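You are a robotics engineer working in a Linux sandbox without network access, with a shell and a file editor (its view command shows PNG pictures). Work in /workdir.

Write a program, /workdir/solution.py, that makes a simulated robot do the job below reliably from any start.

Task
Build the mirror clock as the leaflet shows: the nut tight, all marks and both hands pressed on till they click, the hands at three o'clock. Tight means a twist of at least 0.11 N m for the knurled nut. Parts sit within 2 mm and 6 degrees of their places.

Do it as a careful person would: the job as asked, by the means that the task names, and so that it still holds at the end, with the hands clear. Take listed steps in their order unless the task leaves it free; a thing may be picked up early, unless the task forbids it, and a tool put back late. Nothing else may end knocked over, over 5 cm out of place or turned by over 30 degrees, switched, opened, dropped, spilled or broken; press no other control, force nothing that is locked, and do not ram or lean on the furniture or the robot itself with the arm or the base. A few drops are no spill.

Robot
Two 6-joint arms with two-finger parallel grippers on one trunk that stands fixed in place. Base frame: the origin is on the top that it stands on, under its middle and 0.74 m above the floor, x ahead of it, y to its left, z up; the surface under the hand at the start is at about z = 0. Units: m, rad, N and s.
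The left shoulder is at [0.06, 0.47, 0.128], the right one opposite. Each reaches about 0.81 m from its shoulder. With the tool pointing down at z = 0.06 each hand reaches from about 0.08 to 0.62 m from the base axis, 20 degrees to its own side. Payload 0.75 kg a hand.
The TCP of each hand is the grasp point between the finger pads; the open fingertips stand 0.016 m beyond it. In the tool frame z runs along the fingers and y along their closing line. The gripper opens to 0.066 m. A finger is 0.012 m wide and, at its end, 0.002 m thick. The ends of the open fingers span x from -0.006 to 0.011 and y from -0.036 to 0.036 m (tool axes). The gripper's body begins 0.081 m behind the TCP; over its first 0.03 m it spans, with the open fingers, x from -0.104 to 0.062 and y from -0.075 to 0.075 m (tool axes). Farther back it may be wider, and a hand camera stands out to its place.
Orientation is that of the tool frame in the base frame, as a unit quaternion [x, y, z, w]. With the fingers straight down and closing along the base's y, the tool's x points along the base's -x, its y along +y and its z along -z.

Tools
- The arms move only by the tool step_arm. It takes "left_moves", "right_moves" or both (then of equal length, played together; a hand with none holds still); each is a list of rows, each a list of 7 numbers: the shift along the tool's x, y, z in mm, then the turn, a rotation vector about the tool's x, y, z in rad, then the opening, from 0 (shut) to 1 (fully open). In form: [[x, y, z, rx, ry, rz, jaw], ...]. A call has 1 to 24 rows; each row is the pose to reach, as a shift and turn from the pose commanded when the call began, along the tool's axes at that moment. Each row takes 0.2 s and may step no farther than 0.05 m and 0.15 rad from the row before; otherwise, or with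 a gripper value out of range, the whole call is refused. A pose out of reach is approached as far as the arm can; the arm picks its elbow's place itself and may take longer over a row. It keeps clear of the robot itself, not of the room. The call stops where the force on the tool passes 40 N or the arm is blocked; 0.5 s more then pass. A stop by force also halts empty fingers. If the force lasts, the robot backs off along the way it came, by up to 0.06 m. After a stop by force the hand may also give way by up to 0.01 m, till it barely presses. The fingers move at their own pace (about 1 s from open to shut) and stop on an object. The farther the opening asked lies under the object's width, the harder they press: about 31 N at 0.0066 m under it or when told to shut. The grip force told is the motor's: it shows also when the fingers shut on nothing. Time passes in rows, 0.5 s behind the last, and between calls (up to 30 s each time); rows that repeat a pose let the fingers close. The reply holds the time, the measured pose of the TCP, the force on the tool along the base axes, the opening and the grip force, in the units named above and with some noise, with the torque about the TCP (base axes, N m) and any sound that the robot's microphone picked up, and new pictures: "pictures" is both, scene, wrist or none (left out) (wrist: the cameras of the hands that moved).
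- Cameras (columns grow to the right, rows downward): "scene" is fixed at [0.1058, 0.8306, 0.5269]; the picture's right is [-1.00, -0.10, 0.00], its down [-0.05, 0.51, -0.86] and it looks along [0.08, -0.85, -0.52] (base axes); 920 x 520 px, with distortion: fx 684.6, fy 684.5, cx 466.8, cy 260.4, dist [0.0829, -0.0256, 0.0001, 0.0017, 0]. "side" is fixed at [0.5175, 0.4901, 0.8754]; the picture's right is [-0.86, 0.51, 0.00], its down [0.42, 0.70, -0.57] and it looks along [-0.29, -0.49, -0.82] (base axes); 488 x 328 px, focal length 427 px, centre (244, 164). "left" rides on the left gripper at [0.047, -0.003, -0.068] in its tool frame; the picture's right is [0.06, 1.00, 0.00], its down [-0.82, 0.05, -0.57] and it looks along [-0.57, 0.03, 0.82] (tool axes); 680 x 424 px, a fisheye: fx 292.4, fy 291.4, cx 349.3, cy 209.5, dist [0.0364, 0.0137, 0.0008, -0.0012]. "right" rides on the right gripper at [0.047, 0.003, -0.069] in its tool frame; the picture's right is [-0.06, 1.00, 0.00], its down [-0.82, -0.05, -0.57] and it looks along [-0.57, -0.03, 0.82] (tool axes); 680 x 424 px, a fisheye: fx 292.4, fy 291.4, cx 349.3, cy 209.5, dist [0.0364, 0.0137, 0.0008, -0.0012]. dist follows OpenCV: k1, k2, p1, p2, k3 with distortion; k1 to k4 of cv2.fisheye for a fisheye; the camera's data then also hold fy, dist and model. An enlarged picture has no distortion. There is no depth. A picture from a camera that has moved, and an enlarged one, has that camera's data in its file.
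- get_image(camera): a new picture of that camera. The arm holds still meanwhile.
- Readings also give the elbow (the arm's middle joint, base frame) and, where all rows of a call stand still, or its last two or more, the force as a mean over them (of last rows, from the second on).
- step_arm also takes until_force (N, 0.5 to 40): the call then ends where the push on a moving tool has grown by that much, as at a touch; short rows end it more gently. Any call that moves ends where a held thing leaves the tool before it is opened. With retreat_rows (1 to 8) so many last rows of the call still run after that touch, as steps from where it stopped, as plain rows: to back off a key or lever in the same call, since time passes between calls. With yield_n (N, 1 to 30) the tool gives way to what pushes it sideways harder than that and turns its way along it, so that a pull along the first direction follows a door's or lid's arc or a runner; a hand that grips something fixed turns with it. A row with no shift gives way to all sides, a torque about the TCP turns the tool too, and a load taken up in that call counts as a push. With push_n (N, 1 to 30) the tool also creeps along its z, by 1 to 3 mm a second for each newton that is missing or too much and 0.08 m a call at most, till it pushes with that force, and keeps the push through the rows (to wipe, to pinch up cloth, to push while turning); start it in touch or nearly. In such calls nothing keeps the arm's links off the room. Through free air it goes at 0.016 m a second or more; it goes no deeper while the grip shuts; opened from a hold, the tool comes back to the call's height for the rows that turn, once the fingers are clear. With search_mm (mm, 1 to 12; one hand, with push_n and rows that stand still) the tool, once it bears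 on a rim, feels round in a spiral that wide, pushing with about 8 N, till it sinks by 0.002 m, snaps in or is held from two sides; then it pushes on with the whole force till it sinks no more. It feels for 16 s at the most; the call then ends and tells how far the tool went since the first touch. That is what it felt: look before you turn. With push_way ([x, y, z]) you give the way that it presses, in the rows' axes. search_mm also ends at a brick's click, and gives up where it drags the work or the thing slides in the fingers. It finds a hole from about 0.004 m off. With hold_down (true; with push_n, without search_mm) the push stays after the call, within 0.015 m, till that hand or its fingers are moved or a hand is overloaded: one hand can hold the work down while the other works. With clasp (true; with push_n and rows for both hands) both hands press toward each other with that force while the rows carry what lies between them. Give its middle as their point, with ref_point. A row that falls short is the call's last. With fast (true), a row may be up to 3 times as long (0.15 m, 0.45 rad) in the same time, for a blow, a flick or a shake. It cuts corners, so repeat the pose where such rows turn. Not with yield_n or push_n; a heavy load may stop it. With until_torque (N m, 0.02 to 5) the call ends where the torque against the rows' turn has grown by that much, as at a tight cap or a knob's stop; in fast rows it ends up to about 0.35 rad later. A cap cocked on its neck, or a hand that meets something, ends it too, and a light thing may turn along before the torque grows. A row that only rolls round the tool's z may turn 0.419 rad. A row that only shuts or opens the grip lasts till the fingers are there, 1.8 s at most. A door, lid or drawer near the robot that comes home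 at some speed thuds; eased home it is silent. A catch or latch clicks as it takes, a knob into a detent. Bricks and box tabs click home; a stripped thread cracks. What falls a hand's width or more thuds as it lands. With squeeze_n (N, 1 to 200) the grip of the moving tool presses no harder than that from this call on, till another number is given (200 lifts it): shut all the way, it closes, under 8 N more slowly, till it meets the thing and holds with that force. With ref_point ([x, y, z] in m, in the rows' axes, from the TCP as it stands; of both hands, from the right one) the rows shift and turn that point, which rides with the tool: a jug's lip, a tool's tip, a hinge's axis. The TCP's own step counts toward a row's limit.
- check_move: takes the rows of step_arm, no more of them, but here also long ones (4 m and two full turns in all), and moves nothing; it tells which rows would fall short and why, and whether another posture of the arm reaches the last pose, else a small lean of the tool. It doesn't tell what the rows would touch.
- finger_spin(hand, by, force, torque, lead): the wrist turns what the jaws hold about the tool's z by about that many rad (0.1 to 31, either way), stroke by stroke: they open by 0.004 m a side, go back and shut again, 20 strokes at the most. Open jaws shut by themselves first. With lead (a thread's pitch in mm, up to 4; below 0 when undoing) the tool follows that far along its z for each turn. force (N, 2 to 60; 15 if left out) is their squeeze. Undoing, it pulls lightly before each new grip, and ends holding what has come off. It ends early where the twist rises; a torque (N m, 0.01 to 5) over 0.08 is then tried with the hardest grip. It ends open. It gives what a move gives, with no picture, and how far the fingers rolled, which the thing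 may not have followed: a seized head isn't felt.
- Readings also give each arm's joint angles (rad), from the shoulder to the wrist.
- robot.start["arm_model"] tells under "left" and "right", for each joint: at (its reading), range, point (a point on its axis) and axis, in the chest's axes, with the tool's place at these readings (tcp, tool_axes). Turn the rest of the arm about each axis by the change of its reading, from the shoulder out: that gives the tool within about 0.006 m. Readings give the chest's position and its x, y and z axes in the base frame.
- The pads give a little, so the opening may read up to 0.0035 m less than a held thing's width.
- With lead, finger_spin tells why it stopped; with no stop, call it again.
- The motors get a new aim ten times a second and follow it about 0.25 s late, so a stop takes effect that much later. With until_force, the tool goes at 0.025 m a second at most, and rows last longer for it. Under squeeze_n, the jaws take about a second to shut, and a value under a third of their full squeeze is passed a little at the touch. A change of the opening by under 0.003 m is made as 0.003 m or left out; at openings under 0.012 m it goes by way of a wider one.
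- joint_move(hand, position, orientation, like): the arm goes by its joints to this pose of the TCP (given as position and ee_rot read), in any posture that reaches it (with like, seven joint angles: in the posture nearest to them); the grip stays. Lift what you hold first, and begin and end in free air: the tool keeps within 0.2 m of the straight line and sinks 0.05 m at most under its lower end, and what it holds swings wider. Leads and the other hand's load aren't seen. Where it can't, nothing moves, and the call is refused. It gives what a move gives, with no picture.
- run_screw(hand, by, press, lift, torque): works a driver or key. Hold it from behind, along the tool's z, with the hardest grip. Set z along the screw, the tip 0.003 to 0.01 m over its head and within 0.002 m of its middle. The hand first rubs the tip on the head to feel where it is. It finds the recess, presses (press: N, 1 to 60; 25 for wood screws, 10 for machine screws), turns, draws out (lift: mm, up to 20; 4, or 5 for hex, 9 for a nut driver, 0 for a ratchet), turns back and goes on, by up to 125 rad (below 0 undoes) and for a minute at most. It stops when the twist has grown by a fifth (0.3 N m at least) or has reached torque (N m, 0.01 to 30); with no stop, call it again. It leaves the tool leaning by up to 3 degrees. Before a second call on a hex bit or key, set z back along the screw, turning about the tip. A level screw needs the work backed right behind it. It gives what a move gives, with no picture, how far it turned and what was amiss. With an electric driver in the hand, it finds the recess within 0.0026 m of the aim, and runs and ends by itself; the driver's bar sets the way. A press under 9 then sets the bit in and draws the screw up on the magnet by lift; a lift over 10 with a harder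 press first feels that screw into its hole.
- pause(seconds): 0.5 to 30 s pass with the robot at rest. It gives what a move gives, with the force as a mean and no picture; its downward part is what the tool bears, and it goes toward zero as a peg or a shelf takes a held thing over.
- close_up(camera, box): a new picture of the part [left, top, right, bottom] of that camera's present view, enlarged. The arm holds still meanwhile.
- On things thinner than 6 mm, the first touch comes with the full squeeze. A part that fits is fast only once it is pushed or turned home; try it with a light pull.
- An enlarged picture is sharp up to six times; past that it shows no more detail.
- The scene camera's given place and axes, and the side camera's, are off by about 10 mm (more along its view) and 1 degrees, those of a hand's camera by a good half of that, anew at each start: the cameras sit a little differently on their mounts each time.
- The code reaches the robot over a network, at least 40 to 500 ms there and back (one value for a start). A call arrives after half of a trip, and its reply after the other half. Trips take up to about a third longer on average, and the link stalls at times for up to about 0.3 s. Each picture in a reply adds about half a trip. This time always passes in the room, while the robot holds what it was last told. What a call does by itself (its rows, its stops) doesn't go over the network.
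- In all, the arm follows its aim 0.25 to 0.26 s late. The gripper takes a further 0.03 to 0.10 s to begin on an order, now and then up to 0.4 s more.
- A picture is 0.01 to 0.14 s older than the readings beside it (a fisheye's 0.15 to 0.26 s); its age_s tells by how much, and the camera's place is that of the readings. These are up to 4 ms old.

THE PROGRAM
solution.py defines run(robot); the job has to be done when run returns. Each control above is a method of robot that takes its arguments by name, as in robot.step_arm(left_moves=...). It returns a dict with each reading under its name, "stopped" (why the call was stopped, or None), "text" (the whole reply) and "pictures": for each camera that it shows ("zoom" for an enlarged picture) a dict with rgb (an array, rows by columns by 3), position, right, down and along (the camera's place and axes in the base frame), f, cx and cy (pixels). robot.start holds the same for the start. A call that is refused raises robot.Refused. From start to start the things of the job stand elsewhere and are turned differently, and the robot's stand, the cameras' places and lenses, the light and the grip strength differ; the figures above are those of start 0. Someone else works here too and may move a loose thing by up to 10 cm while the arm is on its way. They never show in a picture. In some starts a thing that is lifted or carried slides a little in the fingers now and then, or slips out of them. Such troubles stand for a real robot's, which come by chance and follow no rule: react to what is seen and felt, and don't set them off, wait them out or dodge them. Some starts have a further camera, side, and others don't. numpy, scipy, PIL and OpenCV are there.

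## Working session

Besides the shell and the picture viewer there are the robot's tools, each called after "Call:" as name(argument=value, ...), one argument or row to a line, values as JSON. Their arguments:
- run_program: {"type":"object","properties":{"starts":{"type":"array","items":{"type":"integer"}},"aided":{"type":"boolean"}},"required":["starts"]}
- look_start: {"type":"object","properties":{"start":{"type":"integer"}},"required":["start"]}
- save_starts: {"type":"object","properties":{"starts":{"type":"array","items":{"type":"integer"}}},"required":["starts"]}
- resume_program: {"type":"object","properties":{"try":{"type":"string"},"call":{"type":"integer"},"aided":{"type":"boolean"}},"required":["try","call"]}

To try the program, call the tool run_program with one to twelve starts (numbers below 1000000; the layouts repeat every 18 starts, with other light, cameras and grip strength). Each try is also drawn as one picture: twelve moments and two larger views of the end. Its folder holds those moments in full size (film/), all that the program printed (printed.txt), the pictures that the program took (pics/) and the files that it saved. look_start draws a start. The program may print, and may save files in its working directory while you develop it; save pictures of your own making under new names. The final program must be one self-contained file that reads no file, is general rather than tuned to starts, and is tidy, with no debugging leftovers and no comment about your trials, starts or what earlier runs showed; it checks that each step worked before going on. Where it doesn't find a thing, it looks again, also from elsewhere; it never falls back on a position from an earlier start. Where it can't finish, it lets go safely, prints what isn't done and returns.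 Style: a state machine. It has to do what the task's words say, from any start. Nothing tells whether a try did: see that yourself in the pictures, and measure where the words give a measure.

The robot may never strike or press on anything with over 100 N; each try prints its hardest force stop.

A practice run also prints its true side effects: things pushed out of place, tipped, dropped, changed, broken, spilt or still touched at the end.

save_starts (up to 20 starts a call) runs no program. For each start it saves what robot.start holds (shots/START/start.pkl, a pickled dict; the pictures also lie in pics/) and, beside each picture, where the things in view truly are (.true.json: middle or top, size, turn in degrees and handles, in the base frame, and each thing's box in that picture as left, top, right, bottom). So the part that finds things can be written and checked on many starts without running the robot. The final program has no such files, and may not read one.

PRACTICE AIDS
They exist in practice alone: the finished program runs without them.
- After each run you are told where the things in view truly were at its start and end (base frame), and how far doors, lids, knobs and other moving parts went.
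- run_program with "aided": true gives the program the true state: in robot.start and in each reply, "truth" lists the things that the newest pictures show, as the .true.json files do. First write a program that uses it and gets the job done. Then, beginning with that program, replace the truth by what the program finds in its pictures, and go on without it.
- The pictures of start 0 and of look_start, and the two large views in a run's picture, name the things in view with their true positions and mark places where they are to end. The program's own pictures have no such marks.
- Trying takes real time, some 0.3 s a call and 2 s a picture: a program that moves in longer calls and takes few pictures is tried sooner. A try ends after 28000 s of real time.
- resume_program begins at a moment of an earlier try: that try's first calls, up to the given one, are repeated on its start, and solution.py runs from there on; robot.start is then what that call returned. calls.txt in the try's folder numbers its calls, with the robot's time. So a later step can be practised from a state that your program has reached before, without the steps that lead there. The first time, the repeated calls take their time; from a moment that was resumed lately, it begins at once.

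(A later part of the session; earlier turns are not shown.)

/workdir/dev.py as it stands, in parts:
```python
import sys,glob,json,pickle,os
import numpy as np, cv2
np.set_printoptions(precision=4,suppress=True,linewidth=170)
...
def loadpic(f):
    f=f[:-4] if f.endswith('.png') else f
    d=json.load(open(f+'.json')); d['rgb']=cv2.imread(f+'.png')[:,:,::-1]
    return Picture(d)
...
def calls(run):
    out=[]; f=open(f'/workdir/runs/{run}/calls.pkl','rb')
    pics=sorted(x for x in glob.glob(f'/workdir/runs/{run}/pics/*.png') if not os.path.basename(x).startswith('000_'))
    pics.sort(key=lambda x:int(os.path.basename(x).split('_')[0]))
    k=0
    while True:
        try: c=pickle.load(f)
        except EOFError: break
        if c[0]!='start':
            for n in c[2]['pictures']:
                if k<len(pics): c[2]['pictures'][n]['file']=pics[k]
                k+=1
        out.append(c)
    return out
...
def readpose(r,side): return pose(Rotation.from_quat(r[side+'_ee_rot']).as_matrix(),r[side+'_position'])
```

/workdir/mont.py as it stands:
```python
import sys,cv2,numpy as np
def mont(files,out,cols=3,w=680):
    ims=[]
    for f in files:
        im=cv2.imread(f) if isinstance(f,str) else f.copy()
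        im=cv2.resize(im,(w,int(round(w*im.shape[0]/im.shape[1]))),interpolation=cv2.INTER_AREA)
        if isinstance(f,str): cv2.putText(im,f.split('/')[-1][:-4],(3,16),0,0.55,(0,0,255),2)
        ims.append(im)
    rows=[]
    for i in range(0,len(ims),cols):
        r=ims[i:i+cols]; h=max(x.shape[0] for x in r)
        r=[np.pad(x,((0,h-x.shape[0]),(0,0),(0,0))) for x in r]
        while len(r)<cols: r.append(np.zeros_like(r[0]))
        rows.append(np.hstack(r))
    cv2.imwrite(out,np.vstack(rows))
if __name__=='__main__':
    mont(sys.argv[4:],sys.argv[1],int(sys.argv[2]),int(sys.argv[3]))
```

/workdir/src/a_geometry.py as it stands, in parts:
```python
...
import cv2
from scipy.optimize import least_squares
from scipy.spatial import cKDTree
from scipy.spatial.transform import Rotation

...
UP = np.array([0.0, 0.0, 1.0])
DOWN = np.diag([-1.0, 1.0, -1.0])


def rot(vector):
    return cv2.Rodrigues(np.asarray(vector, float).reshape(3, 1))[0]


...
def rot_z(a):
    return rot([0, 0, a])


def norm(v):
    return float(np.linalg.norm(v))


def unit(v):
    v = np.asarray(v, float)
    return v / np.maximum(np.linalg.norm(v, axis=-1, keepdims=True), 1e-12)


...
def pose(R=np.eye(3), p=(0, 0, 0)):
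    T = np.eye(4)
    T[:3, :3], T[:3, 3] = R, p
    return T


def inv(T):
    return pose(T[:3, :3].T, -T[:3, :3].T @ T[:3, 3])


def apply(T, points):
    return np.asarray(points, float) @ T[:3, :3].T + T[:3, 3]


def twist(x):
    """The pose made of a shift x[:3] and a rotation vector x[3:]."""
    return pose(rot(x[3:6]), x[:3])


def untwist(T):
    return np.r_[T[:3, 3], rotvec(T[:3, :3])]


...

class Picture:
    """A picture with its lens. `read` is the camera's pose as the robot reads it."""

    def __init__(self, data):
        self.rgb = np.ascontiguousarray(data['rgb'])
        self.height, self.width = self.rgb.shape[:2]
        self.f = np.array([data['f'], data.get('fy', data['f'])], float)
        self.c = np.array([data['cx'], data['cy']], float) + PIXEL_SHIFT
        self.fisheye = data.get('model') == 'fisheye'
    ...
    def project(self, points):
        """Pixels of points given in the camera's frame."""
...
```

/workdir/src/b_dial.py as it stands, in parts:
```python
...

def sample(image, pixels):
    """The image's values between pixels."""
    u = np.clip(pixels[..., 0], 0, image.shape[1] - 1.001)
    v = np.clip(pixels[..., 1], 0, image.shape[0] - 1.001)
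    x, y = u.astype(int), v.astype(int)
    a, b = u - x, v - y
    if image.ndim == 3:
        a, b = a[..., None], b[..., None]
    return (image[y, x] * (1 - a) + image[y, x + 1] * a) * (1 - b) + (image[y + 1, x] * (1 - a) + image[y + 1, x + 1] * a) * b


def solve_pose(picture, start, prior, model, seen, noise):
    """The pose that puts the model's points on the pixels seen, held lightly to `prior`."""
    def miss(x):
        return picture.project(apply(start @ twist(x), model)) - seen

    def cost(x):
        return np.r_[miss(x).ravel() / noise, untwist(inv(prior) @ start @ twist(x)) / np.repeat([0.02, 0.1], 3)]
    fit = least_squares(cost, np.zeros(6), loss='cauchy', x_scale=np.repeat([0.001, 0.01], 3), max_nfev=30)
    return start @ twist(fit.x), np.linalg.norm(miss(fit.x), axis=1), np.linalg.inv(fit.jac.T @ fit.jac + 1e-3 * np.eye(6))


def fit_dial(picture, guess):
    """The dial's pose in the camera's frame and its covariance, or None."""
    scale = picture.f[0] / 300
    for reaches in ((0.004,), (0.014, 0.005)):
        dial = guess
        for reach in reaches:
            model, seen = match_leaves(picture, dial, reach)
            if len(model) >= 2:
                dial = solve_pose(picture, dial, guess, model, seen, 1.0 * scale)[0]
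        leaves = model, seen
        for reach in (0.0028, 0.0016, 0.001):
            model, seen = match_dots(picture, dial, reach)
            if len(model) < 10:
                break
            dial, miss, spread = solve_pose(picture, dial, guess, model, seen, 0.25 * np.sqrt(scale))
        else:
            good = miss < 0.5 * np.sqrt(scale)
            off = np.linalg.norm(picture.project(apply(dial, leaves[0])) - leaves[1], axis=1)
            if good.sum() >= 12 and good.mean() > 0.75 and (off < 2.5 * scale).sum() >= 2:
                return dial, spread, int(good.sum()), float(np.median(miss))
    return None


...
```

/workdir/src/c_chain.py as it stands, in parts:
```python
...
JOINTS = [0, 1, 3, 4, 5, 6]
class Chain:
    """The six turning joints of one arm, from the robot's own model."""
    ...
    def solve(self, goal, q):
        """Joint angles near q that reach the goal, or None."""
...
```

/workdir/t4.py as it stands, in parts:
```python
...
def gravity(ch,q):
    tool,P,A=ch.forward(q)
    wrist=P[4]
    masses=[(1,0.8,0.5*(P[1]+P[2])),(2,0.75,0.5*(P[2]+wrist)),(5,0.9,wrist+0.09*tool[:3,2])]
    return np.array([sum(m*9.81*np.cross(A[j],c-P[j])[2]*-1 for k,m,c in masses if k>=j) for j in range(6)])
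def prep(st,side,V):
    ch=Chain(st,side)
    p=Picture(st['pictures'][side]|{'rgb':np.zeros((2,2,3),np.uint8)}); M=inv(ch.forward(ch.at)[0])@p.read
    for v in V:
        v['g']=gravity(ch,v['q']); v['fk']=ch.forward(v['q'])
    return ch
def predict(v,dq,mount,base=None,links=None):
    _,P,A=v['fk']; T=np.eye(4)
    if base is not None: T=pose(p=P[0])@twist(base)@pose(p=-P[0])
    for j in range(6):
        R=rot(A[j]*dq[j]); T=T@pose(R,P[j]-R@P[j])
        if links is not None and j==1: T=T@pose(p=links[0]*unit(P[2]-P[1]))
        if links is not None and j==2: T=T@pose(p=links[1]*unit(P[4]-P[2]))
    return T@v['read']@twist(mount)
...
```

```bash
cd /workdir; cat > t6.py <<'E'
from dev import *
def edges(m,w):
    xb,xc,gap,dxf,t,dxo,dyo=m; zt=0.016; P=[];N=[];K=[]
    for s in(-1,1):
        y=s*(w/2+gap)
        for k,(a,b,n,ins) in enumerate([([xb-0.001,y,zt],[xc+0.001,y,zt],6,[0,s,0]),([xc+dxf*0.003,y,zt-0.003],[xc+dxf*0.03,y,zt-0.03],12,[0,s,0]),([xb+dxo*0.004,y+s*(t+dyo*0.004),zt-0.004],[xb+dxo*0.022,y+s*(t+dyo*0.022),zt-0.022],12,[-1,0,0])]):
            a,b=np.array(a),np.array(b)
            for u in np.linspace(0,1,n): P.append(a+(b-a)*u); N.append([*unit(b-a),*ins]); K.append(k)
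    return np.array(P),np.array(N),np.array(K)
def normals(p,Ti,P,N):
    uv=p.project(apply(Ti,P)); t=unit(p.project(apply(Ti,P+N[:,:3]*1e-4))-uv); n=t[:,::-1]*[1,-1]
    i=p.project(apply(Ti,P+N[:,3:]*1e-3))-uv
    return uv,n*-np.sign((n*i).sum(1))[:,None]
m=np.array([0.005,-0.005,0,-0.05,0.002,0.05,0.4])
V=[]
for s in range(18):
    st=pickle.load(open(f'shots/{s}/start.pkl','rb'))
    for side in ('left','right'):
        p=Picture(st['pictures'][side]); V.append([p,inv(readpose(st,side))@p.read,st[side+'_width'],len(V)])
for side in (0,1):
    M=np.mean([untwist(v[1]) for v in V[side::2]],0); print('M0',M*1000)
    for v in V[side::2]: v[1]=twist(M)
for f,w in[('073',0.046),('075',0.026),('076',0.0131)]: V.append([loadpic(f'runs/003_start0/pics/{f}_left'),V[0][1],w,0])
X=np.zeros((36,6))
G=[cv2.GaussianBlur(np.log(v[0].rgb.max(2).astype(np.float32)+10),(0,0),0.8) for v in V]
def Ti(v,x): return inv(pose(p=x[:3])@v[1]@pose(rot(x[3:])))
for i,v in enumerate(V[:36]):
    P,N,K=edges(m,v[2]); uv,n=normals(v[0],Ti(v,X[i]),P,N); best=(-1e9,)
    g=np.arange(-0.014,0.0141,0.001); D=np.stack(np.meshgrid(g,g,g[::2]),-1).reshape(-1,3)
    U=v[0].project(apply(inv(v[1]),P[None]-D[:,None]))
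    sc=np.clip(sample(G[i],U+3*n)-sample(G[i],U-3*n),-1,0.7).mean(1); X[i,:3]=D[sc.argmax()]
for it in range(6):
    obs=[]
    for i,v in enumerate(V):
        P,N,K=edges(m,v[2]); uv,n=normals(v[0],Ti(v,X[v[3]]),P,N); s=np.arange(-6,6.01,0.25)
        pr=np.exp(sample(G[i],uv[:,None]+s[None,:,None]*n[:,None])*0.7); gr=np.gradient(pr,axis=1); k=gr.argmax(1)
        obs.append((uv+s[k][:,None]*n,n,np.log(pr[:,-1]/pr[:,0])>0.3))
    def res(z):
        mm=z[:7]*[.001,.001,.001,.1,.001,.1,.1]; XX=z[7:].reshape(36,6)*0.001; out=[]
        E={w:edges(mm,w)[0] for w in set(v[2] for v in V)}
        for v,(o,n,ok) in zip(V,obs): out.append(((v[0].project(apply(Ti(v,XX[v[3]]),E[v[2]]))-o)*n).sum(1)[ok]/0.4)
        return np.r_[np.concatenate(out),(XX/([0.003]*3+[0.006]*3)).ravel()]
    f=least_squares(res,np.r_[m/[.001,.001,.001,.1,.001,.1,.1],X.ravel()*1000],loss='soft_l1',max_nfev=4)
    m=f.x[:7]*[.001,.001,.001,.1,.001,.1,.1]; X=f.x[7:].reshape(36,6)*0.001
    print(m*1000,np.median(np.abs(f.fun))*0.4)
print((X*1000).round(1)[[0,1,10,11,24,25,32,33]],X.std(0)*1000,X.mean(0)*1000)
pickle.dump(X,open('my/mounts.pkl','wb'))
ims=[]
for v in V[:9]+V[36:]:
    im=cv2.resize(v[0].rgb[130:280,180:540,::-1],None,fx=2,fy=2,interpolation=cv2.INTER_CUBIC)
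    for u in v[0].project(apply(Ti(v,X[v[3]]),edges(m,v[2])[0])): cv2.circle(im,tuple(np.round((u-[180,130])*2+0.5).astype(int)),1,(0,0,255),-1)
    ims.append(im)
mont(ims[6:],'my/m.jpg',3,660)
E
time python3 t6.py
```

```text
M0 [  46.8556   -2.8612  -68.039  -490.1016 -461.8932 1459.2476]
M0 [  46.9414    2.6718  -68.3295 -469.3075 -497.8004 1574.6999]
[  5.  -5.   0. -50.   2.  50. 400.] 1.7499999999999716
[  5.  -5.   0. -50.   2.  50. 400.] 1.7499999999999734
[  5.  -5.   0. -50.   2.  50. 400.] 1.7499999999999734
[  5.  -5.   0. -50.   2.  50. 400.] 1.7499999999999734
[  5.  -5.   0. -50.   2.  50. 400.] 1.7499999999999734
[  5.  -5.   0. -50.   2.  50. 400.] 1.7499999999999734
[[  1.  -4.  -4.   0.   0.   0.]
 [ -6.  -1.   4.   0.   0.   0.]
 [ -0.  -2. -14.   0.   0.   0.]
 [  3.   3.  -0.   0.   0.   0.]
 [-10.  -2.   8.   0.   0.   0.]
 [ -8.   1.  -2.   0.   0.   0.]
 [ -2.  -1. -10.   0.   0.   0.]
 [ -0.  -6.  14.   0.   0.   0.]] [4.7228 2.8577 6.6302 0.     0.     0.    ] [-3.0278 -0.     -0.6111  0.      0.      0.    ]
real	0m8.518s
user	0m9.245s
sys	0m0.168s
```

View /workdir/my/m.jpg

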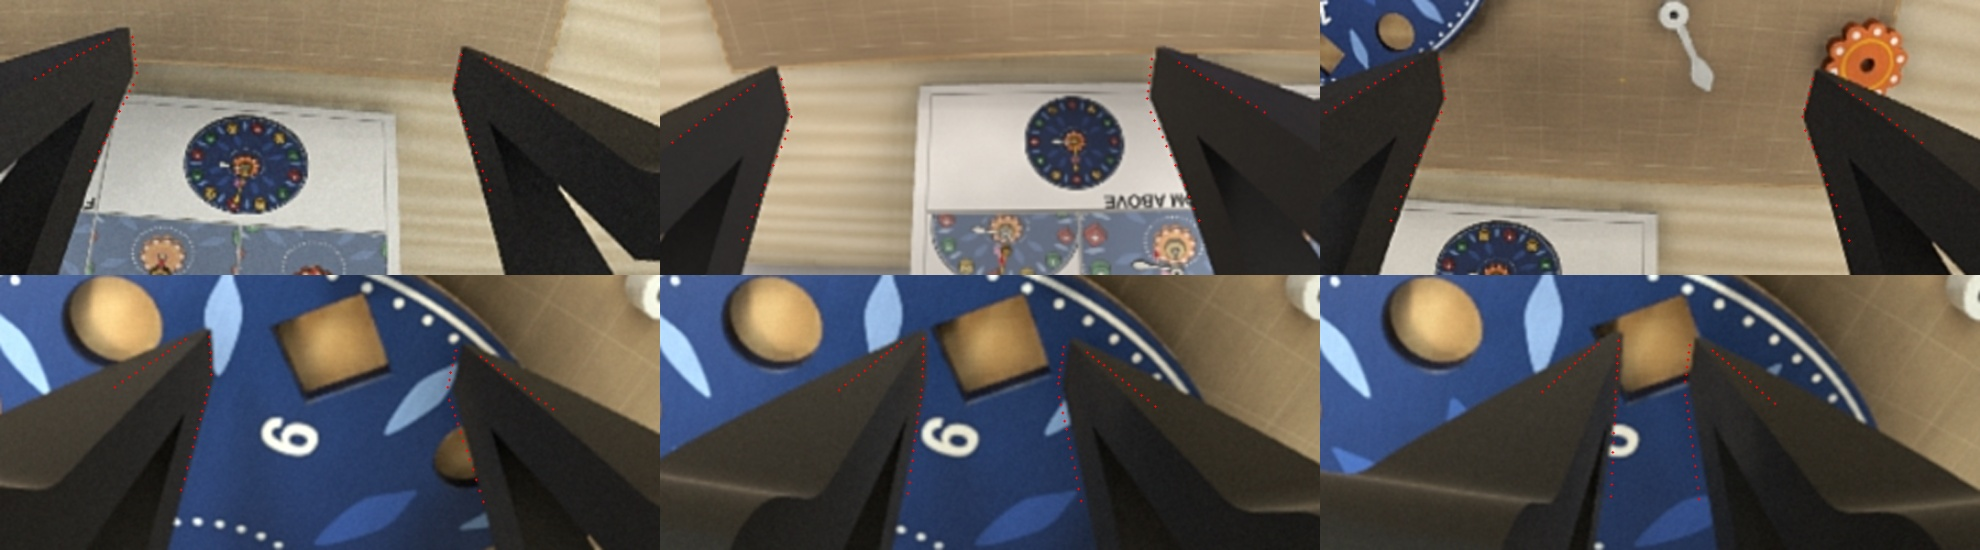

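```bash
cd /workdir; python3 - <<'E'
s=open('src/a_geometry.py').read()
s=s.replace('''class Picture:''','''def fit(misses, leash, x, rounds=4):
    """Robust least squares. Misses count less as they grow past 1; the leash counts in full.

    Both are functions of x, whose entries should be of the order of 1. Gives x, the misses and x's covariance.
    """
    x = np.array(x, float)
    steps = 1e-4 * np.eye(len(x))
    for _ in range(rounds):
        r, s = misses(x), leash(x)
        J = np.array([misses(x + d) - r for d in steps]).T / 1e-4
        K = np.array([leash(x + d) - s for d in steps]).T / 1e-4
        step = np.zeros(len(x))
        for k in range(4):
            left = r + J @ step
            width = max(1.0, 1.5 * float(np.median(np.abs(left)))) if len(r) else 1.0
            w = 1 / (width ** 2 + left ** 2)
            H = J.T @ (w[:, None] * J) + K.T @ K + 1e-9 * np.eye(len(x))
            step = -np.linalg.solve(H, J.T @ (w * r) + K.T @ s)
        x += step
        if np.abs(step).max() < 2e-3:
            break
    return x, misses(x), np.linalg.inv(H)


def sample(image, pixels):
    """The image's values between pixels."""
    u = np.clip(pixels[..., 0], 0, image.shape[1] - 1.001)
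    v = np.clip(pixels[..., 1], 0, image.shape[0] - 1.001)
    x, y = u.astype(int), v.astype(int)
    a, b = u - x, v - y
    if image.ndim == 3:
        a, b = a[..., None], b[..., None]
    return ((image[y, x] * (1 - a) + image[y, x + 1] * a) * (1 - b)
            + (image[y + 1, x] * (1 - a) + image[y + 1, x + 1] * a) * b)


class Picture:''')
s=s.replace("from scipy.optimize import least_squares\nfrom scipy.spatial import cKDTree\n","")
s=s.replace("DOWN = np.diag([-1.0, 1.0, -1.0])\n","DOWN = np.diag([-1.0, 1.0, -1.0])\nSMALL = np.repeat([0.001, 0.01], 3)  # a twist's natural units\n")
open('src/a_geometry.py','w').write(s)
s=open('src/b_dial.py').read()
i=s.index('def sample('); j=s.index('def fit_dial(')
s=s[:i]+'''def solve_pose(picture, start, prior, model, seen, noise):
    """The pose that puts the model's points on the pixels seen, held lightly to `prior`."""
    x, miss, spread = fit(lambda x: (picture.project(apply(start @ twist(x * SMALL), model)) - seen).ravel() / noise,
                          lambda x: untwist(inv(prior) @ start @ twist(x * SMALL)) / np.repeat([0.02, 0.1], 3),
                          np.zeros(6))
    return start @ twist(x * SMALL), noise * np.linalg.norm(miss.reshape(-1, 2), axis=1), spread * np.outer(SMALL, SMALL)


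'''+s[j:]
open('src/b_dial.py','w').write(s)
s=open('t6.py').read()
s=s.replace("return np.r_[np.concatenate(out),(XX/([0.003]*3+[0.006]*3)).ravel()]","return np.concatenate(out)")
s=s.replace("f=least_squares(res,np.r_[m/[.001,.001,.001,.1,.001,.1,.1],X.ravel()*1000],loss='soft_l1',max_nfev=4)","z,r,_=fit(res,lambda z:np.r_[(z[7:].reshape(36,6)/([4]*3+[6]*3)).ravel(),z[:7]/100],np.r_[m/[.001,.001,.001,.1,.001,.1,.1],X.ravel()*1000],2)")
s=s.replace("f.x","z").replace("f.fun","r")
open('t6.py','w').write(s)
E
sed -i 's/^import numpy as np, cv2/import numpy as np, cv2\nfrom scipy.optimize import least_squares\nfrom scipy.spatial import cKDTree/' dev.py; time python3 t6.py
```

```text
M0 [  46.8556   -2.8612  -68.039  -490.1016 -461.8932 1459.2476]
M0 [  46.9414    2.6718  -68.3295 -469.3075 -497.8004 1574.6999]
[  13.1272   -1.7308    0.3064 -156.5198   -6.8875 -387.4651 1428.6414] 0.29837404158593284
[   8.902    -1.8786    0.3844 -170.684    -1.4423  379.1861  235.5911] 0.2823452556161638
[   9.0024   -1.9394    0.4033 -170.9031   -0.842   257.8451  348.5812] 0.24603453085291294
[   8.7588   -2.1413    0.5258 -170.6957   -0.4859  222.2408  367.1006] 0.24638129923566235
[   8.7186   -2.0865    0.512  -171.6801   -0.3541  222.6545  363.3369] 0.24291495400609062
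[   8.5611   -2.1921    0.5656 -171.0633   -0.0049  221.0818  367.7549] 0.24230837316166035
[[  3.5  -3.3  -5.3   3.9 -13.3  -1.7]
 [ -2.9  -1.7   2.2  -6.3   2.7   2.7]
 [  3.4  -1.8 -13.7   0.9  -3.8   2.4]
 [  4.2   2.3  -1.4   4.7   3.5  -2.7]
 [ -6.4  -1.3   6.5  -5.3  -3.6  -7.8]
 [ -4.1   0.4  -2.2  -5.7   2.3   5.7]
 [  1.2  -0.3  -9.4   1.6  -6.2  -1.7]
 [  1.7  -5.6  12.    4.7  -9.1  -1.4]] [4.7952 2.4429 6.3866 5.2773 6.3877 6.8963] [-0.0003 -0.0538 -0.828  -0.0702  0.0456  0.1634]
real	0m14.327s
user	0m15.672s
sys	0m0.168s
```

```bash
cd /workdir; cat > t7.py <<'E'
from dev import *
from t4 import gravity
rows={}
for s in [0,5,12,16]:
    C=calls(f'005_start{s}'); st=C[0][2]
    for side in ('left','right'):
        ch=Chain(st,side); cmd=readpose(st,side); qc=ch.at; R=[]
        for name,kw,r in C:
            if name=='step_arm' and side+'_moves' in kw:
                rw=np.array(kw[side+'_moves']); q=np.array(r[side+'_joint angles'])[JOINTS]
                P=[cmd@twist(x[:6]/[1000,1000,1000,1,1,1]) for x in rw]
                qn=ch.solve(P[-1],q)
                if qn is None: cmd=P[-1]; continue
                k=len(P)-1
                while k>=0 and np.allclose(P[k],P[-1]): k-=1
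                qp=ch.solve(P[k] if k>=0 else cmd,q)
                if qp is not None and r['pictures']: R.append((qn-q,qn-qp,gravity(ch,q),qn-qc))
                cmd=P[-1]; qc=qn
        R=np.array(R); out=''
        for j in range(6):
            e,d,g,D=R[:,:,j].T; m=(np.abs(d)>0.004)&(np.abs(D)>0.05)&(d*D>0)&(np.abs(e)<0.05)
            out+=f' | j{j} +{np.median(e[m&(d>0)])*1000:5.1f}({np.std(e[m&(d>0)])*1000:3.1f}) -{np.median(e[m&(d<0)])*1000:5.1f}({np.std(e[m&(d<0)])*1000:3.1f})'
        print(s,side[0],out); rows[s,side]=R
for j in (1,2,4):
  for k in [(0,'left'),(12,'right')]:
    e,d,g,D=rows[k][:,:,j].T
    for sg in (1,-1):
        m=(d*sg>0.004)&(D*sg>0.04); o=np.argsort(g[m]); print(j,k,sg,[(round(float(a),1),round(float(b*1000))) for a,b in zip(g[m][o],e[m][o])])
E
python3 t7.py
```

```text
0 l  | j0 +  1.1(3.6) - -3.2(4.3) | j1 +  5.0(4.6) - -9.5(3.3) | j2 +  5.0(3.5) - -5.2(7.9) | j3 + -0.0(3.0) -  0.6(3.6) | j4 + -1.1(4.7) - -4.1(5.3) | j5 +  7.0(5.2) - -4.7(4.6)
0 r  | j0 +  2.6(2.7) - -3.7(3.4) | j1 + -5.3(7.9) --17.3(9.2) | j2 +  7.9(11.8) -  4.1(17.1) | j3 +  4.3(3.0) -  3.4(3.9) | j4 + -3.2(8.6) - -1.5(7.1) | j5 +  5.4(5.4) - -6.9(2.8)
5 l  | j0 +  0.8(2.8) - -3.9(2.1) | j1 +  4.8(11.1) --10.5(6.4) | j2 +  5.7(3.3) - -7.7(16.4) | j3 +  7.4(2.6) -  5.8(3.4) | j4 +  2.0(12.9) - -0.5(2.8) | j5 +  1.2(2.4) - -4.7(3.7)
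5 r  | j0 +  2.6(2.2) - -4.6(2.5) | j1 + 10.5(3.1) - -8.4(6.4) | j2 +  2.1(2.9) --12.5(5.8) | j3 +  3.5(3.6) -  4.5(4.0) | j4 +  2.6(4.0) -  0.5(2.7) | j5 +  3.2(2.7) - -3.4(2.4)
12 l  | j0 +  1.7(3.4) - -8.2(3.3) | j1 +  7.6(11.0) --11.1(4.5) | j2 +  4.2(3.5) --13.4(4.6) | j3 + 10.0(4.4) -  4.4(3.9) | j4 +  5.0(11.8) -  0.3(4.2) | j5 +  2.1(4.4) --11.1(4.7)
12 r  | j0 +  4.3(2.2) - -6.4(3.2) | j1 +  3.1(4.8) --15.4(6.6) | j2 +  7.6(6.5) - -1.5(10.5) | j3 +  4.6(3.6) -  2.7(2.5) | j4 +  1.4(5.7) - -4.0(5.2) | j5 +  3.0(3.1) - -9.1(2.7)
16 l  | j0 +  3.2(4.7) - -4.2(3.2) | j1 +  1.4(7.3) - -7.6(9.9) | j2 +  6.4(6.7) - -7.8(13.0) | j3 +  2.2(5.1) -  2.4(4.3) | j4 + -1.3(7.4) -  1.0(2.8) | j5 +  4.8(5.3) - -6.4(4.5)
16 r  | j0 + -0.2(2.7) - -0.5(3.5) | j1 +  3.7(5.4) - -8.3(6.6) | j2 +  8.4(4.8) - -2.5(11.1) | j3 +  6.4(5.1) -  8.5(4.2) | j4 +  0.3(4.0) - -3.8(7.3) | j5 +  4.5(4.3) - -6.5(5.1)
1 (0, 'left') 1 [(5.4, 11), (6.1, 1), (6.2, 9), (6.4, 9), (6.6, 8), (6.8, 0), (6.8, 6), (6.9, 5), (7.0, 4), (7.6, 13), (7.9, 2), (8.0, -4), (8.4, 5)]
1 (0, 'left') -1 [(3.8, -9), (3.9, -9), (3.9, -11), (4.2, -8), (4.8, -10), (5.1, -10), (5.3, -8), (6.4, -19)]
1 (12, 'right') 1 [(5.6, 7), (5.8, 6), (6.1, 9), (6.1, 16), (7.1, 3), (7.2, 9), (7.5, 2), (7.5, 2), (7.6, 0), (8.1, 1), (8.4, -2)]
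1 (12, 'right') -1 [(3.4, -8), (4.4, -8), (4.4, -4), (5.1, -6), (5.1, -9), (5.3, -17), (6.0, -19), (6.3, -16), (6.5, -17), (6.8, -15), (7.2, -19), (8.0, -28)]
2 (0, 'left') 1 [(3.6, 0), (3.6, 7), (3.7, 8), (3.7, -3), (3.7, 5), (3.8, 2), (3.8, 8), (3.9, 5), (3.9, 4)]
2 (0, 'left') -1 [(3.5, 0), (3.6, 2), (3.7, -6), (3.7, -12), (3.7, -23), (3.7, -11), (3.7, 3), (3.7, -9), (3.7, 3), (3.8, -8), (3.8, -11), (3.8, -2), (3.8, 3), (3.8, -5), (3.9, 8)]
2 (12, 'right') 1 [(3.4, 8), (3.5, 7), (3.5, -2), (3.5, 16), (3.5, 11), (3.6, 5), (3.6, 9), (3.6, 2), (3.6, 16), (3.6, 1), (3.6, 23), (3.7, 7), (3.8, 0), (3.8, 9), (3.8, 1), (4.0, 9)]
2 (12, 'right') -1 [(3.5, 5), (3.6, -10), (3.6, 4), (3.6, 1), (3.6, -1), (3.6, -19), (3.7, 4), (3.7, 16), (3.7, -22), (3.7, -7), (3.7, -4), (3.8, -5), (3.8, -1)]
4 (0, 'left') 1 [(-0.3, -1), (-0.1, -1), (-0.1, 4), (-0.1, -1), (-0.1, -1), (-0.1, 1), (-0.1, 9), (-0.0, 0), (0.0, -9), (0.1, -4), (0.1, -7), (0.1, -4), (0.1, 4)]
4 (0, 'left') -1 [(-0.0, 5), (0.0, -7), (0.1, -4), (0.1, -6), (0.1, 0), (0.1, -10), (0.2, -5), (0.2, 6), (0.2, 4), (0.3, -4)]
4 (12, 'right') 1 [(-0.2, 0), (-0.1, 3), (-0.1, -3), (-0.1, -5), (-0.1, 5), (-0.1, -5), (-0.1, -8), (-0.0, 12), (-0.0, 7)]
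4 (12, 'right') -1 [(-0.1, -9), (-0.1, -2), (-0.1, -8), (-0.1, -3), (-0.1, -7), (-0.0, 7), (0.0, -5), (0.0, -4), (0.1, -4), (0.1, -14), (0.1, 3), (0.2, -6), (0.3, -2)]
```

```bash
cd /workdir; cat > t8.py <<'E'
from dev import *
from t4 import gravity,prep,predict
data=pickle.load(open('my/kin.pkl','rb')); X=pickle.load(open('my/mounts.pkl','rb'))
M0={'left':twist(np.array([46.8556,-2.8612,-68.039,-490.1016,-461.8932,1459.2476])/1000),'right':twist(np.array([46.9414,2.6718,-68.3295,-469.3075,-497.8004,1574.6999])/1000)}
S=('left','right')
for sagp,backp in ((1e-6,1e-6),(0.003,1e-6),(0.003,0.002)):
  for s in [0,5,12,16]:
    for side in S: prep(data[s,side][0],side,data[s,side][1])
    D0=np.mean([(v['read']@v['dial'])[:3,3] for side in S for v in data[s,side][1]],0)
    sig=np.r_[[0.02]*3,[0.05]*3,[0.001]*3,[0.005]*3,[sagp]*6,[backp]*6]
    def unpack(x,i):
        p=x[5+24*i:29+24*i]*sig; xm=X[2*s+i]
        return p[:6],untwist(inv(M0[S[i]])@pose(p=xm[:3]+p[6:9])@M0[S[i]]@pose(rot(xm[3:]+p[9:12]))),p[12:18],p[18:24]
    def res(x):
        D=pose(rot_z(x[2]*0.01),[D0[0]+x[0]*0.01,D0[1]+x[1]*0.01,0.036+x[3]*0.003]); out=[]
        for i,side in enumerate(S):
            off,m,sag,back=unpack(x,i)
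            for v in data[s,side][1]:
                d=v['dial'].copy(); d[:3,3]*=1+0.01*x[4]
                out.append(untwist(inv(D)@predict(v,off+sag*v['g']+back*np.clip(v['dq']/0.01,-1,1),m)@d))
        return (np.array(out)/([0.0005]*3+[0.002]*3)).ravel()
    x,r,cov=fit(res,lambda x:x[3:],np.zeros(53),4)
    r=r.reshape(-1,6)*([0.5]*3+[2]*3)
    print(s,'med',(np.median(np.abs(r),0)*1.48).round(2),'D',(D0[:2]+x[:2]*0.01)*1000,'yaw',round(x[2]*10,1),'z',round(36+3*x[3],1),'scale%',x[4].round(2),np.sqrt(cov[4,4]).round(2))
    for i in (0,1): print('    ',(x[5+24*i:29+24*i]*sig*1000).round(1)[:12+6*(sagp>1e-5)+6*(backp>1e-5)])
E
time python3 t8.py
```

```text
0 med [0.24 0.27 0.38 1.25 1.15 0.6 ] D [303.4956  -9.8521] yaw -3.2 z 35.6 scale% -0.53 0.09
     [ 16.9   7.2  -8.7 -32.9  17.1  24.7   0.1  -1.2   2.2  -8.1  11.7   9.9]
     [  6.6   5.8  -7.7 -24.3  32.4  40.1  -0.4   0.4   1.    0.4  -3.2  -2.4]
5 med [0.42 0.33 0.42 1.89 2.03 0.61] D [307.1745  42.0096] yaw 1.8 z 38.7 scale% -0.77 0.13
     [-24.2  -7.    3.2  51.2  20.5  52.1   0.1  -0.5   0.4  -6.    5.5   4. ]
     [-39.1  -9.7   7.1 110.2  14.9 -86.    0.1   0.3   0.9  -1.2  -5.2  -5.2]
12 med [0.32 0.33 0.42 1.09 0.85 0.92] D [207.7404 -10.7579] yaw -4.2 z 36.4 scale% -0.69 0.09
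     [ 20.8   7.5  -7.7 -51.8   2.2 -15.6  -0.9  -0.3   1.4   2.6   4.4   3.8]
     [  7.4   3.1  -9.8 -22.1  12.2  17.3  -0.8   0.7   1.5   3.9  -6.3  -5.3]
16 med [0.24 0.4  0.56 1.3  1.53 0.57] D [258.9994 -13.5458] yaw -13.9 z 35.3 scale% -0.26 0.1
     [ 27.8   5.9   1.1 -48.1 -42.2  11.5  -0.2  -0.2   0.8  -2.7   2.    1.4]
     [  2.2  11.3  -9.8 -50.7  35.9 -78.   -0.2  -0.1   1.1  -0.9   3.7   1.9]
0 med [0.22 0.23 0.25 1.19 1.11 0.61] D [303.9268  -9.8352] yaw -3.4 z 35.4 scale% -0.56 0.09
     [ 16.2  11.  -13.3 -33.2  17.2  23.7   0.1  -1.2   2.3  -8.2  11.5   9.6   0.   -0.4   0.9  -0.2  -1.   -0. ]
     [  6.    9.3  -6.6 -24.5  32.2  39.7  -0.4   0.3   1.    0.4  -3.2  -2.3   0.   -0.3  -0.5  -0.9  -1.3   0. ]
5 med [0.37 0.28 0.32 1.41 1.85 0.63] D [306.604   42.3545] yaw 1.6 z 39.1 scale% -0.8 0.12
     [-23.6 -14.7   9.3  51.1  20.3  52.4   0.1  -0.5   0.3  -6.1   5.4   4.    0.    0.8  -1.    0.1  -1.8   0. ]
     [-37.9 -18.4   2.  110.5  14.9 -84.6   0.    0.4   0.7  -1.3  -5.3  -5.3   0.    1.    1.4  -2.9   0.5   0. ]
12 med [0.27 0.29 0.23 1.2  0.92 0.88] D [208.2389 -10.6846] yaw -4.0 z 36.4 scale% -0.69 0.09
     [ 19.8  10.3  -7.5 -52.    1.9 -16.2  -0.9  -0.2   1.2   2.5   4.3   3.7   0.   -0.3  -0.1  -1.8  -1.9   0. ]
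     [  6.7   8.8  -9.  -22.5  12.7  16.4  -0.7   0.6   1.5   3.8  -6.1  -5.    0.   -0.7  -0.7  -0.5   0.4  -0. ]
16 med [0.25 0.34 0.34 1.38 1.65 0.69] D [259.1429 -13.5479] yaw -13.6 z 35.0 scale% -0.33 0.1
     [ 27.9   9.1  -4.3 -48.5 -42.2  12.   -0.2  -0.2   0.9  -2.8   1.3   0.9   0.   -0.3   1.3  -3.4   1.1   0. ]
     [  2.   16.  -10.8 -50.7  35.6 -78.4  -0.1  -0.1   1.2  -1.1   3.7   1.8   0.   -0.6   0.2   0.5  -1.2   0. ]
0 med [0.26 0.23 0.25 1.12 1.1  0.52] D [303.9245  -9.8158] yaw -3.3 z 35.4 scale% -0.58 0.09
     [ 16.3  10.9 -13.1 -33.2  17.   23.8   0.1  -1.2   2.3  -8.2  11.5   9.6   0.   -0.4   0.9  -0.2  -1.2   0.   -0.1  -0.1  -0.1  -0.   -0.   -0.1]
     [  6.    9.6  -6.3 -24.5  32.   39.7  -0.4   0.3   1.    0.4  -3.2  -2.3   0.   -0.4  -0.6  -1.1  -1.6   0.   -0.1   0.   -0.   -0.1  -0.1  -0.1]
5 med [0.33 0.24 0.29 1.46 2.04 0.65] D [306.7154  42.4675] yaw 1.7 z 39.2 scale% -0.91 0.13
     [-23.8 -15.4   8.5  51.1  20.1  52.2   0.1  -0.5   0.3  -6.1   5.4   3.9   0.    1.   -0.8   0.5  -1.7   0.   -0.1  -0.6  -0.5   0.4   0.   -0. ]
     [-38.  -16.    6.2 110.4  14.8 -84.8  -0.1   0.4   0.6  -1.1  -5.3  -5.4   0.    0.8   0.   -2.6  -0.3   0.    0.3  -0.2  -0.9   0.2  -0.5   0.2]
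12 med [0.26 0.27 0.23 1.16 0.91 0.74] D [208.1687 -10.682 ] yaw -4.0 z 36.5 scale% -0.72 0.09
     [ 20.   10.2  -9.4 -51.9   1.9 -16.1  -0.9  -0.2   1.2   2.5   4.4   3.7   0.   -0.3   0.4  -1.8  -1.8   0.   -0.1  -0.2  -0.5  -0.1  -0.2  -0.3]
     [  6.7   9.2  -9.2 -22.4  12.3  16.5  -0.8   0.7   1.4   3.7  -6.1  -5.1   0.   -0.7  -0.6  -1.    0.8  -0.   -0.3   0.1   0.1  -0.3   0.4  -0.3]
16 med [0.2  0.28 0.31 1.45 1.4  0.74] D [259.2702 -13.7285] yaw -13.9 z 34.9 scale% -0.33 0.11
     [ 27.9  10.4  -4.3 -48.6 -42.4  11.7  -0.2  -0.2   0.9  -2.8   1.2   0.9   0.   -0.4   1.   -3.7   1.4   0.   -0.2   0.4   0.9  -0.1   0.7   0.1]
     [  1.7  15.5 -10.3 -50.9  35.1 -78.4  -0.1  -0.1   1.3  -1.    3.7   1.9   0.   -0.6   0.3  -0.   -1.3   0.   -0.3  -0.    0.   -0.4  -0.1  -0.2]
real	0m18.631s
user	0m23.539s
sys	0m0.068s
```

```bash
cd /workdir && ls -la . src my runs
```

```text
.:
total 120
drwxr-xr-x  9 agent agent  4096 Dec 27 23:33 .
drwxr-xr-x 22 root  root   4096 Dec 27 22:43 ..
drwxr-xr-x  2 agent agent  4096 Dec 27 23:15 __pycache__
-rwxr-xr-x  1 agent agent   166 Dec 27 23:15 bx.sh
-rw-r--r--  1 agent agent  1730 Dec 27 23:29 dev.py
-rw-r--r--  1 agent agent   881 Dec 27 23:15 devrobot.py
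-rw-r--r--  1 agent agent  1663 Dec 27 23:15 e1.py
-rw-r--r--  1 agent agent  1542 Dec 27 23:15 exp_arm.py
-rw-r--r--  1 agent agent  1157 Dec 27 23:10 exp_base.py
-rw-r--r--  1 agent agent   755 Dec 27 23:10 mont.py
drwxr-xr-x  2 agent agent  4096 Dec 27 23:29 my
drwxr-xr-x  2 agent agent  4096 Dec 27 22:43 pics
drwxr-xr-x 11 agent agent  4096 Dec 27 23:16 runs
drwxr-xr-x 20 agent agent  4096 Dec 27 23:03 shots
-rw-r--r--  1 agent agent 19335 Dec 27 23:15 solution.py
drwxr-xr-x  2 agent agent  4096 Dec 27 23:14 src
drwxr-xr-x  3 agent agent  4096 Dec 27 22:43 start0
-rw-r--r--  1 agent agent   822 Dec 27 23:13 t1.py
-rw-r--r--  1 agent agent   772 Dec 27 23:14 t2.py
-rw-r--r--  1 agent agent  1445 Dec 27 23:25 t3.py
-rw-r--r--  1 agent agent  2583 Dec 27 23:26 t4.py
-rw-r--r--  1 agent agent   685 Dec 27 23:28 t5.py
-rw-r--r--  1 agent agent  3174 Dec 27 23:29 t6.py
-rw-r--r--  1 agent agent  1428 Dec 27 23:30 t7.py
-rw-r--r--  1 agent agent  1648 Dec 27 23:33 t8.py

my:
total 5896
drwxr-xr-x 2 agent agent   4096 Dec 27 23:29 .
drwxr-xr-x 9 agent agent   4096 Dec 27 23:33 ..
-rw-r--r-- 1 agent agent 643998 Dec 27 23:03 all_left_0.jpg
-rw-r--r-- 1 agent agent 608373 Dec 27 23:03 all_left_1.jpg
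-rw-r--r-- 1 agent agent 648912 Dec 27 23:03 all_right_0.jpg
-rw-r--r-- 1 agent agent 624619 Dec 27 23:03 all_right_1.jpg
-rw-r--r-- 1 agent agent 648910 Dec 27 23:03 all_scene_0.jpg
-rw-r--r-- 1 agent agent 658070 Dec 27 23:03 all_scene_1.jpg
-rw-r--r-- 1 agent agent 805352 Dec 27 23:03 all_side_0.jpg
-rw-r--r-- 1 agent agent 840306 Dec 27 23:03 all_side_1.jpg
-rw-r--r-- 1 agent agent 285094 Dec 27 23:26 kin.pkl
-rw-r--r-- 1 agent agent 237942 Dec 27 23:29 m.jpg
-rw-r--r-- 1 agent agent   1881 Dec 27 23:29 mounts.pkl

runs:
total 44
drwxr-xr-x 11 agent agent 4096 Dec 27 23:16 .
drwxr-xr-x  9 agent agent 4096 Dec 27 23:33 ..
drwxr-xr-x  4 agent agent 4096 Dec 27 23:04 002_start0
drwxr-xr-x  4 agent agent 4096 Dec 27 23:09 003_start0
drwxr-xr-x  4 agent agent 4096 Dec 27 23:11 004_start0
drwxr-xr-x  4 agent agent 4096 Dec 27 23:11 004_start4
drwxr-xr-x  4 agent agent 4096 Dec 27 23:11 004_start7
drwxr-xr-x  4 agent agent 4096 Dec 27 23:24 005_start0
drwxr-xr-x  4 agent agent 4096 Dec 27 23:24 005_start12
drwxr-xr-x  4 agent agent 4096 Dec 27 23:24 005_start16
drwxr-xr-x  4 agent agent 4096 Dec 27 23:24 005_start5

src:
total 28
drwxr-xr-x 2 agent agent 4096 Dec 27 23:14 .
drwxr-xr-x 9 agent agent 4096 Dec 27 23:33 ..
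-rw-r--r-- 1 agent agent 6192 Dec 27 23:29 a_geometry.py
-rw-r--r-- 1 agent agent 8115 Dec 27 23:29 b_dial.py
-rw-r--r-- 1 agent agent 1868 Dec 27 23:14 c_chain.py
```

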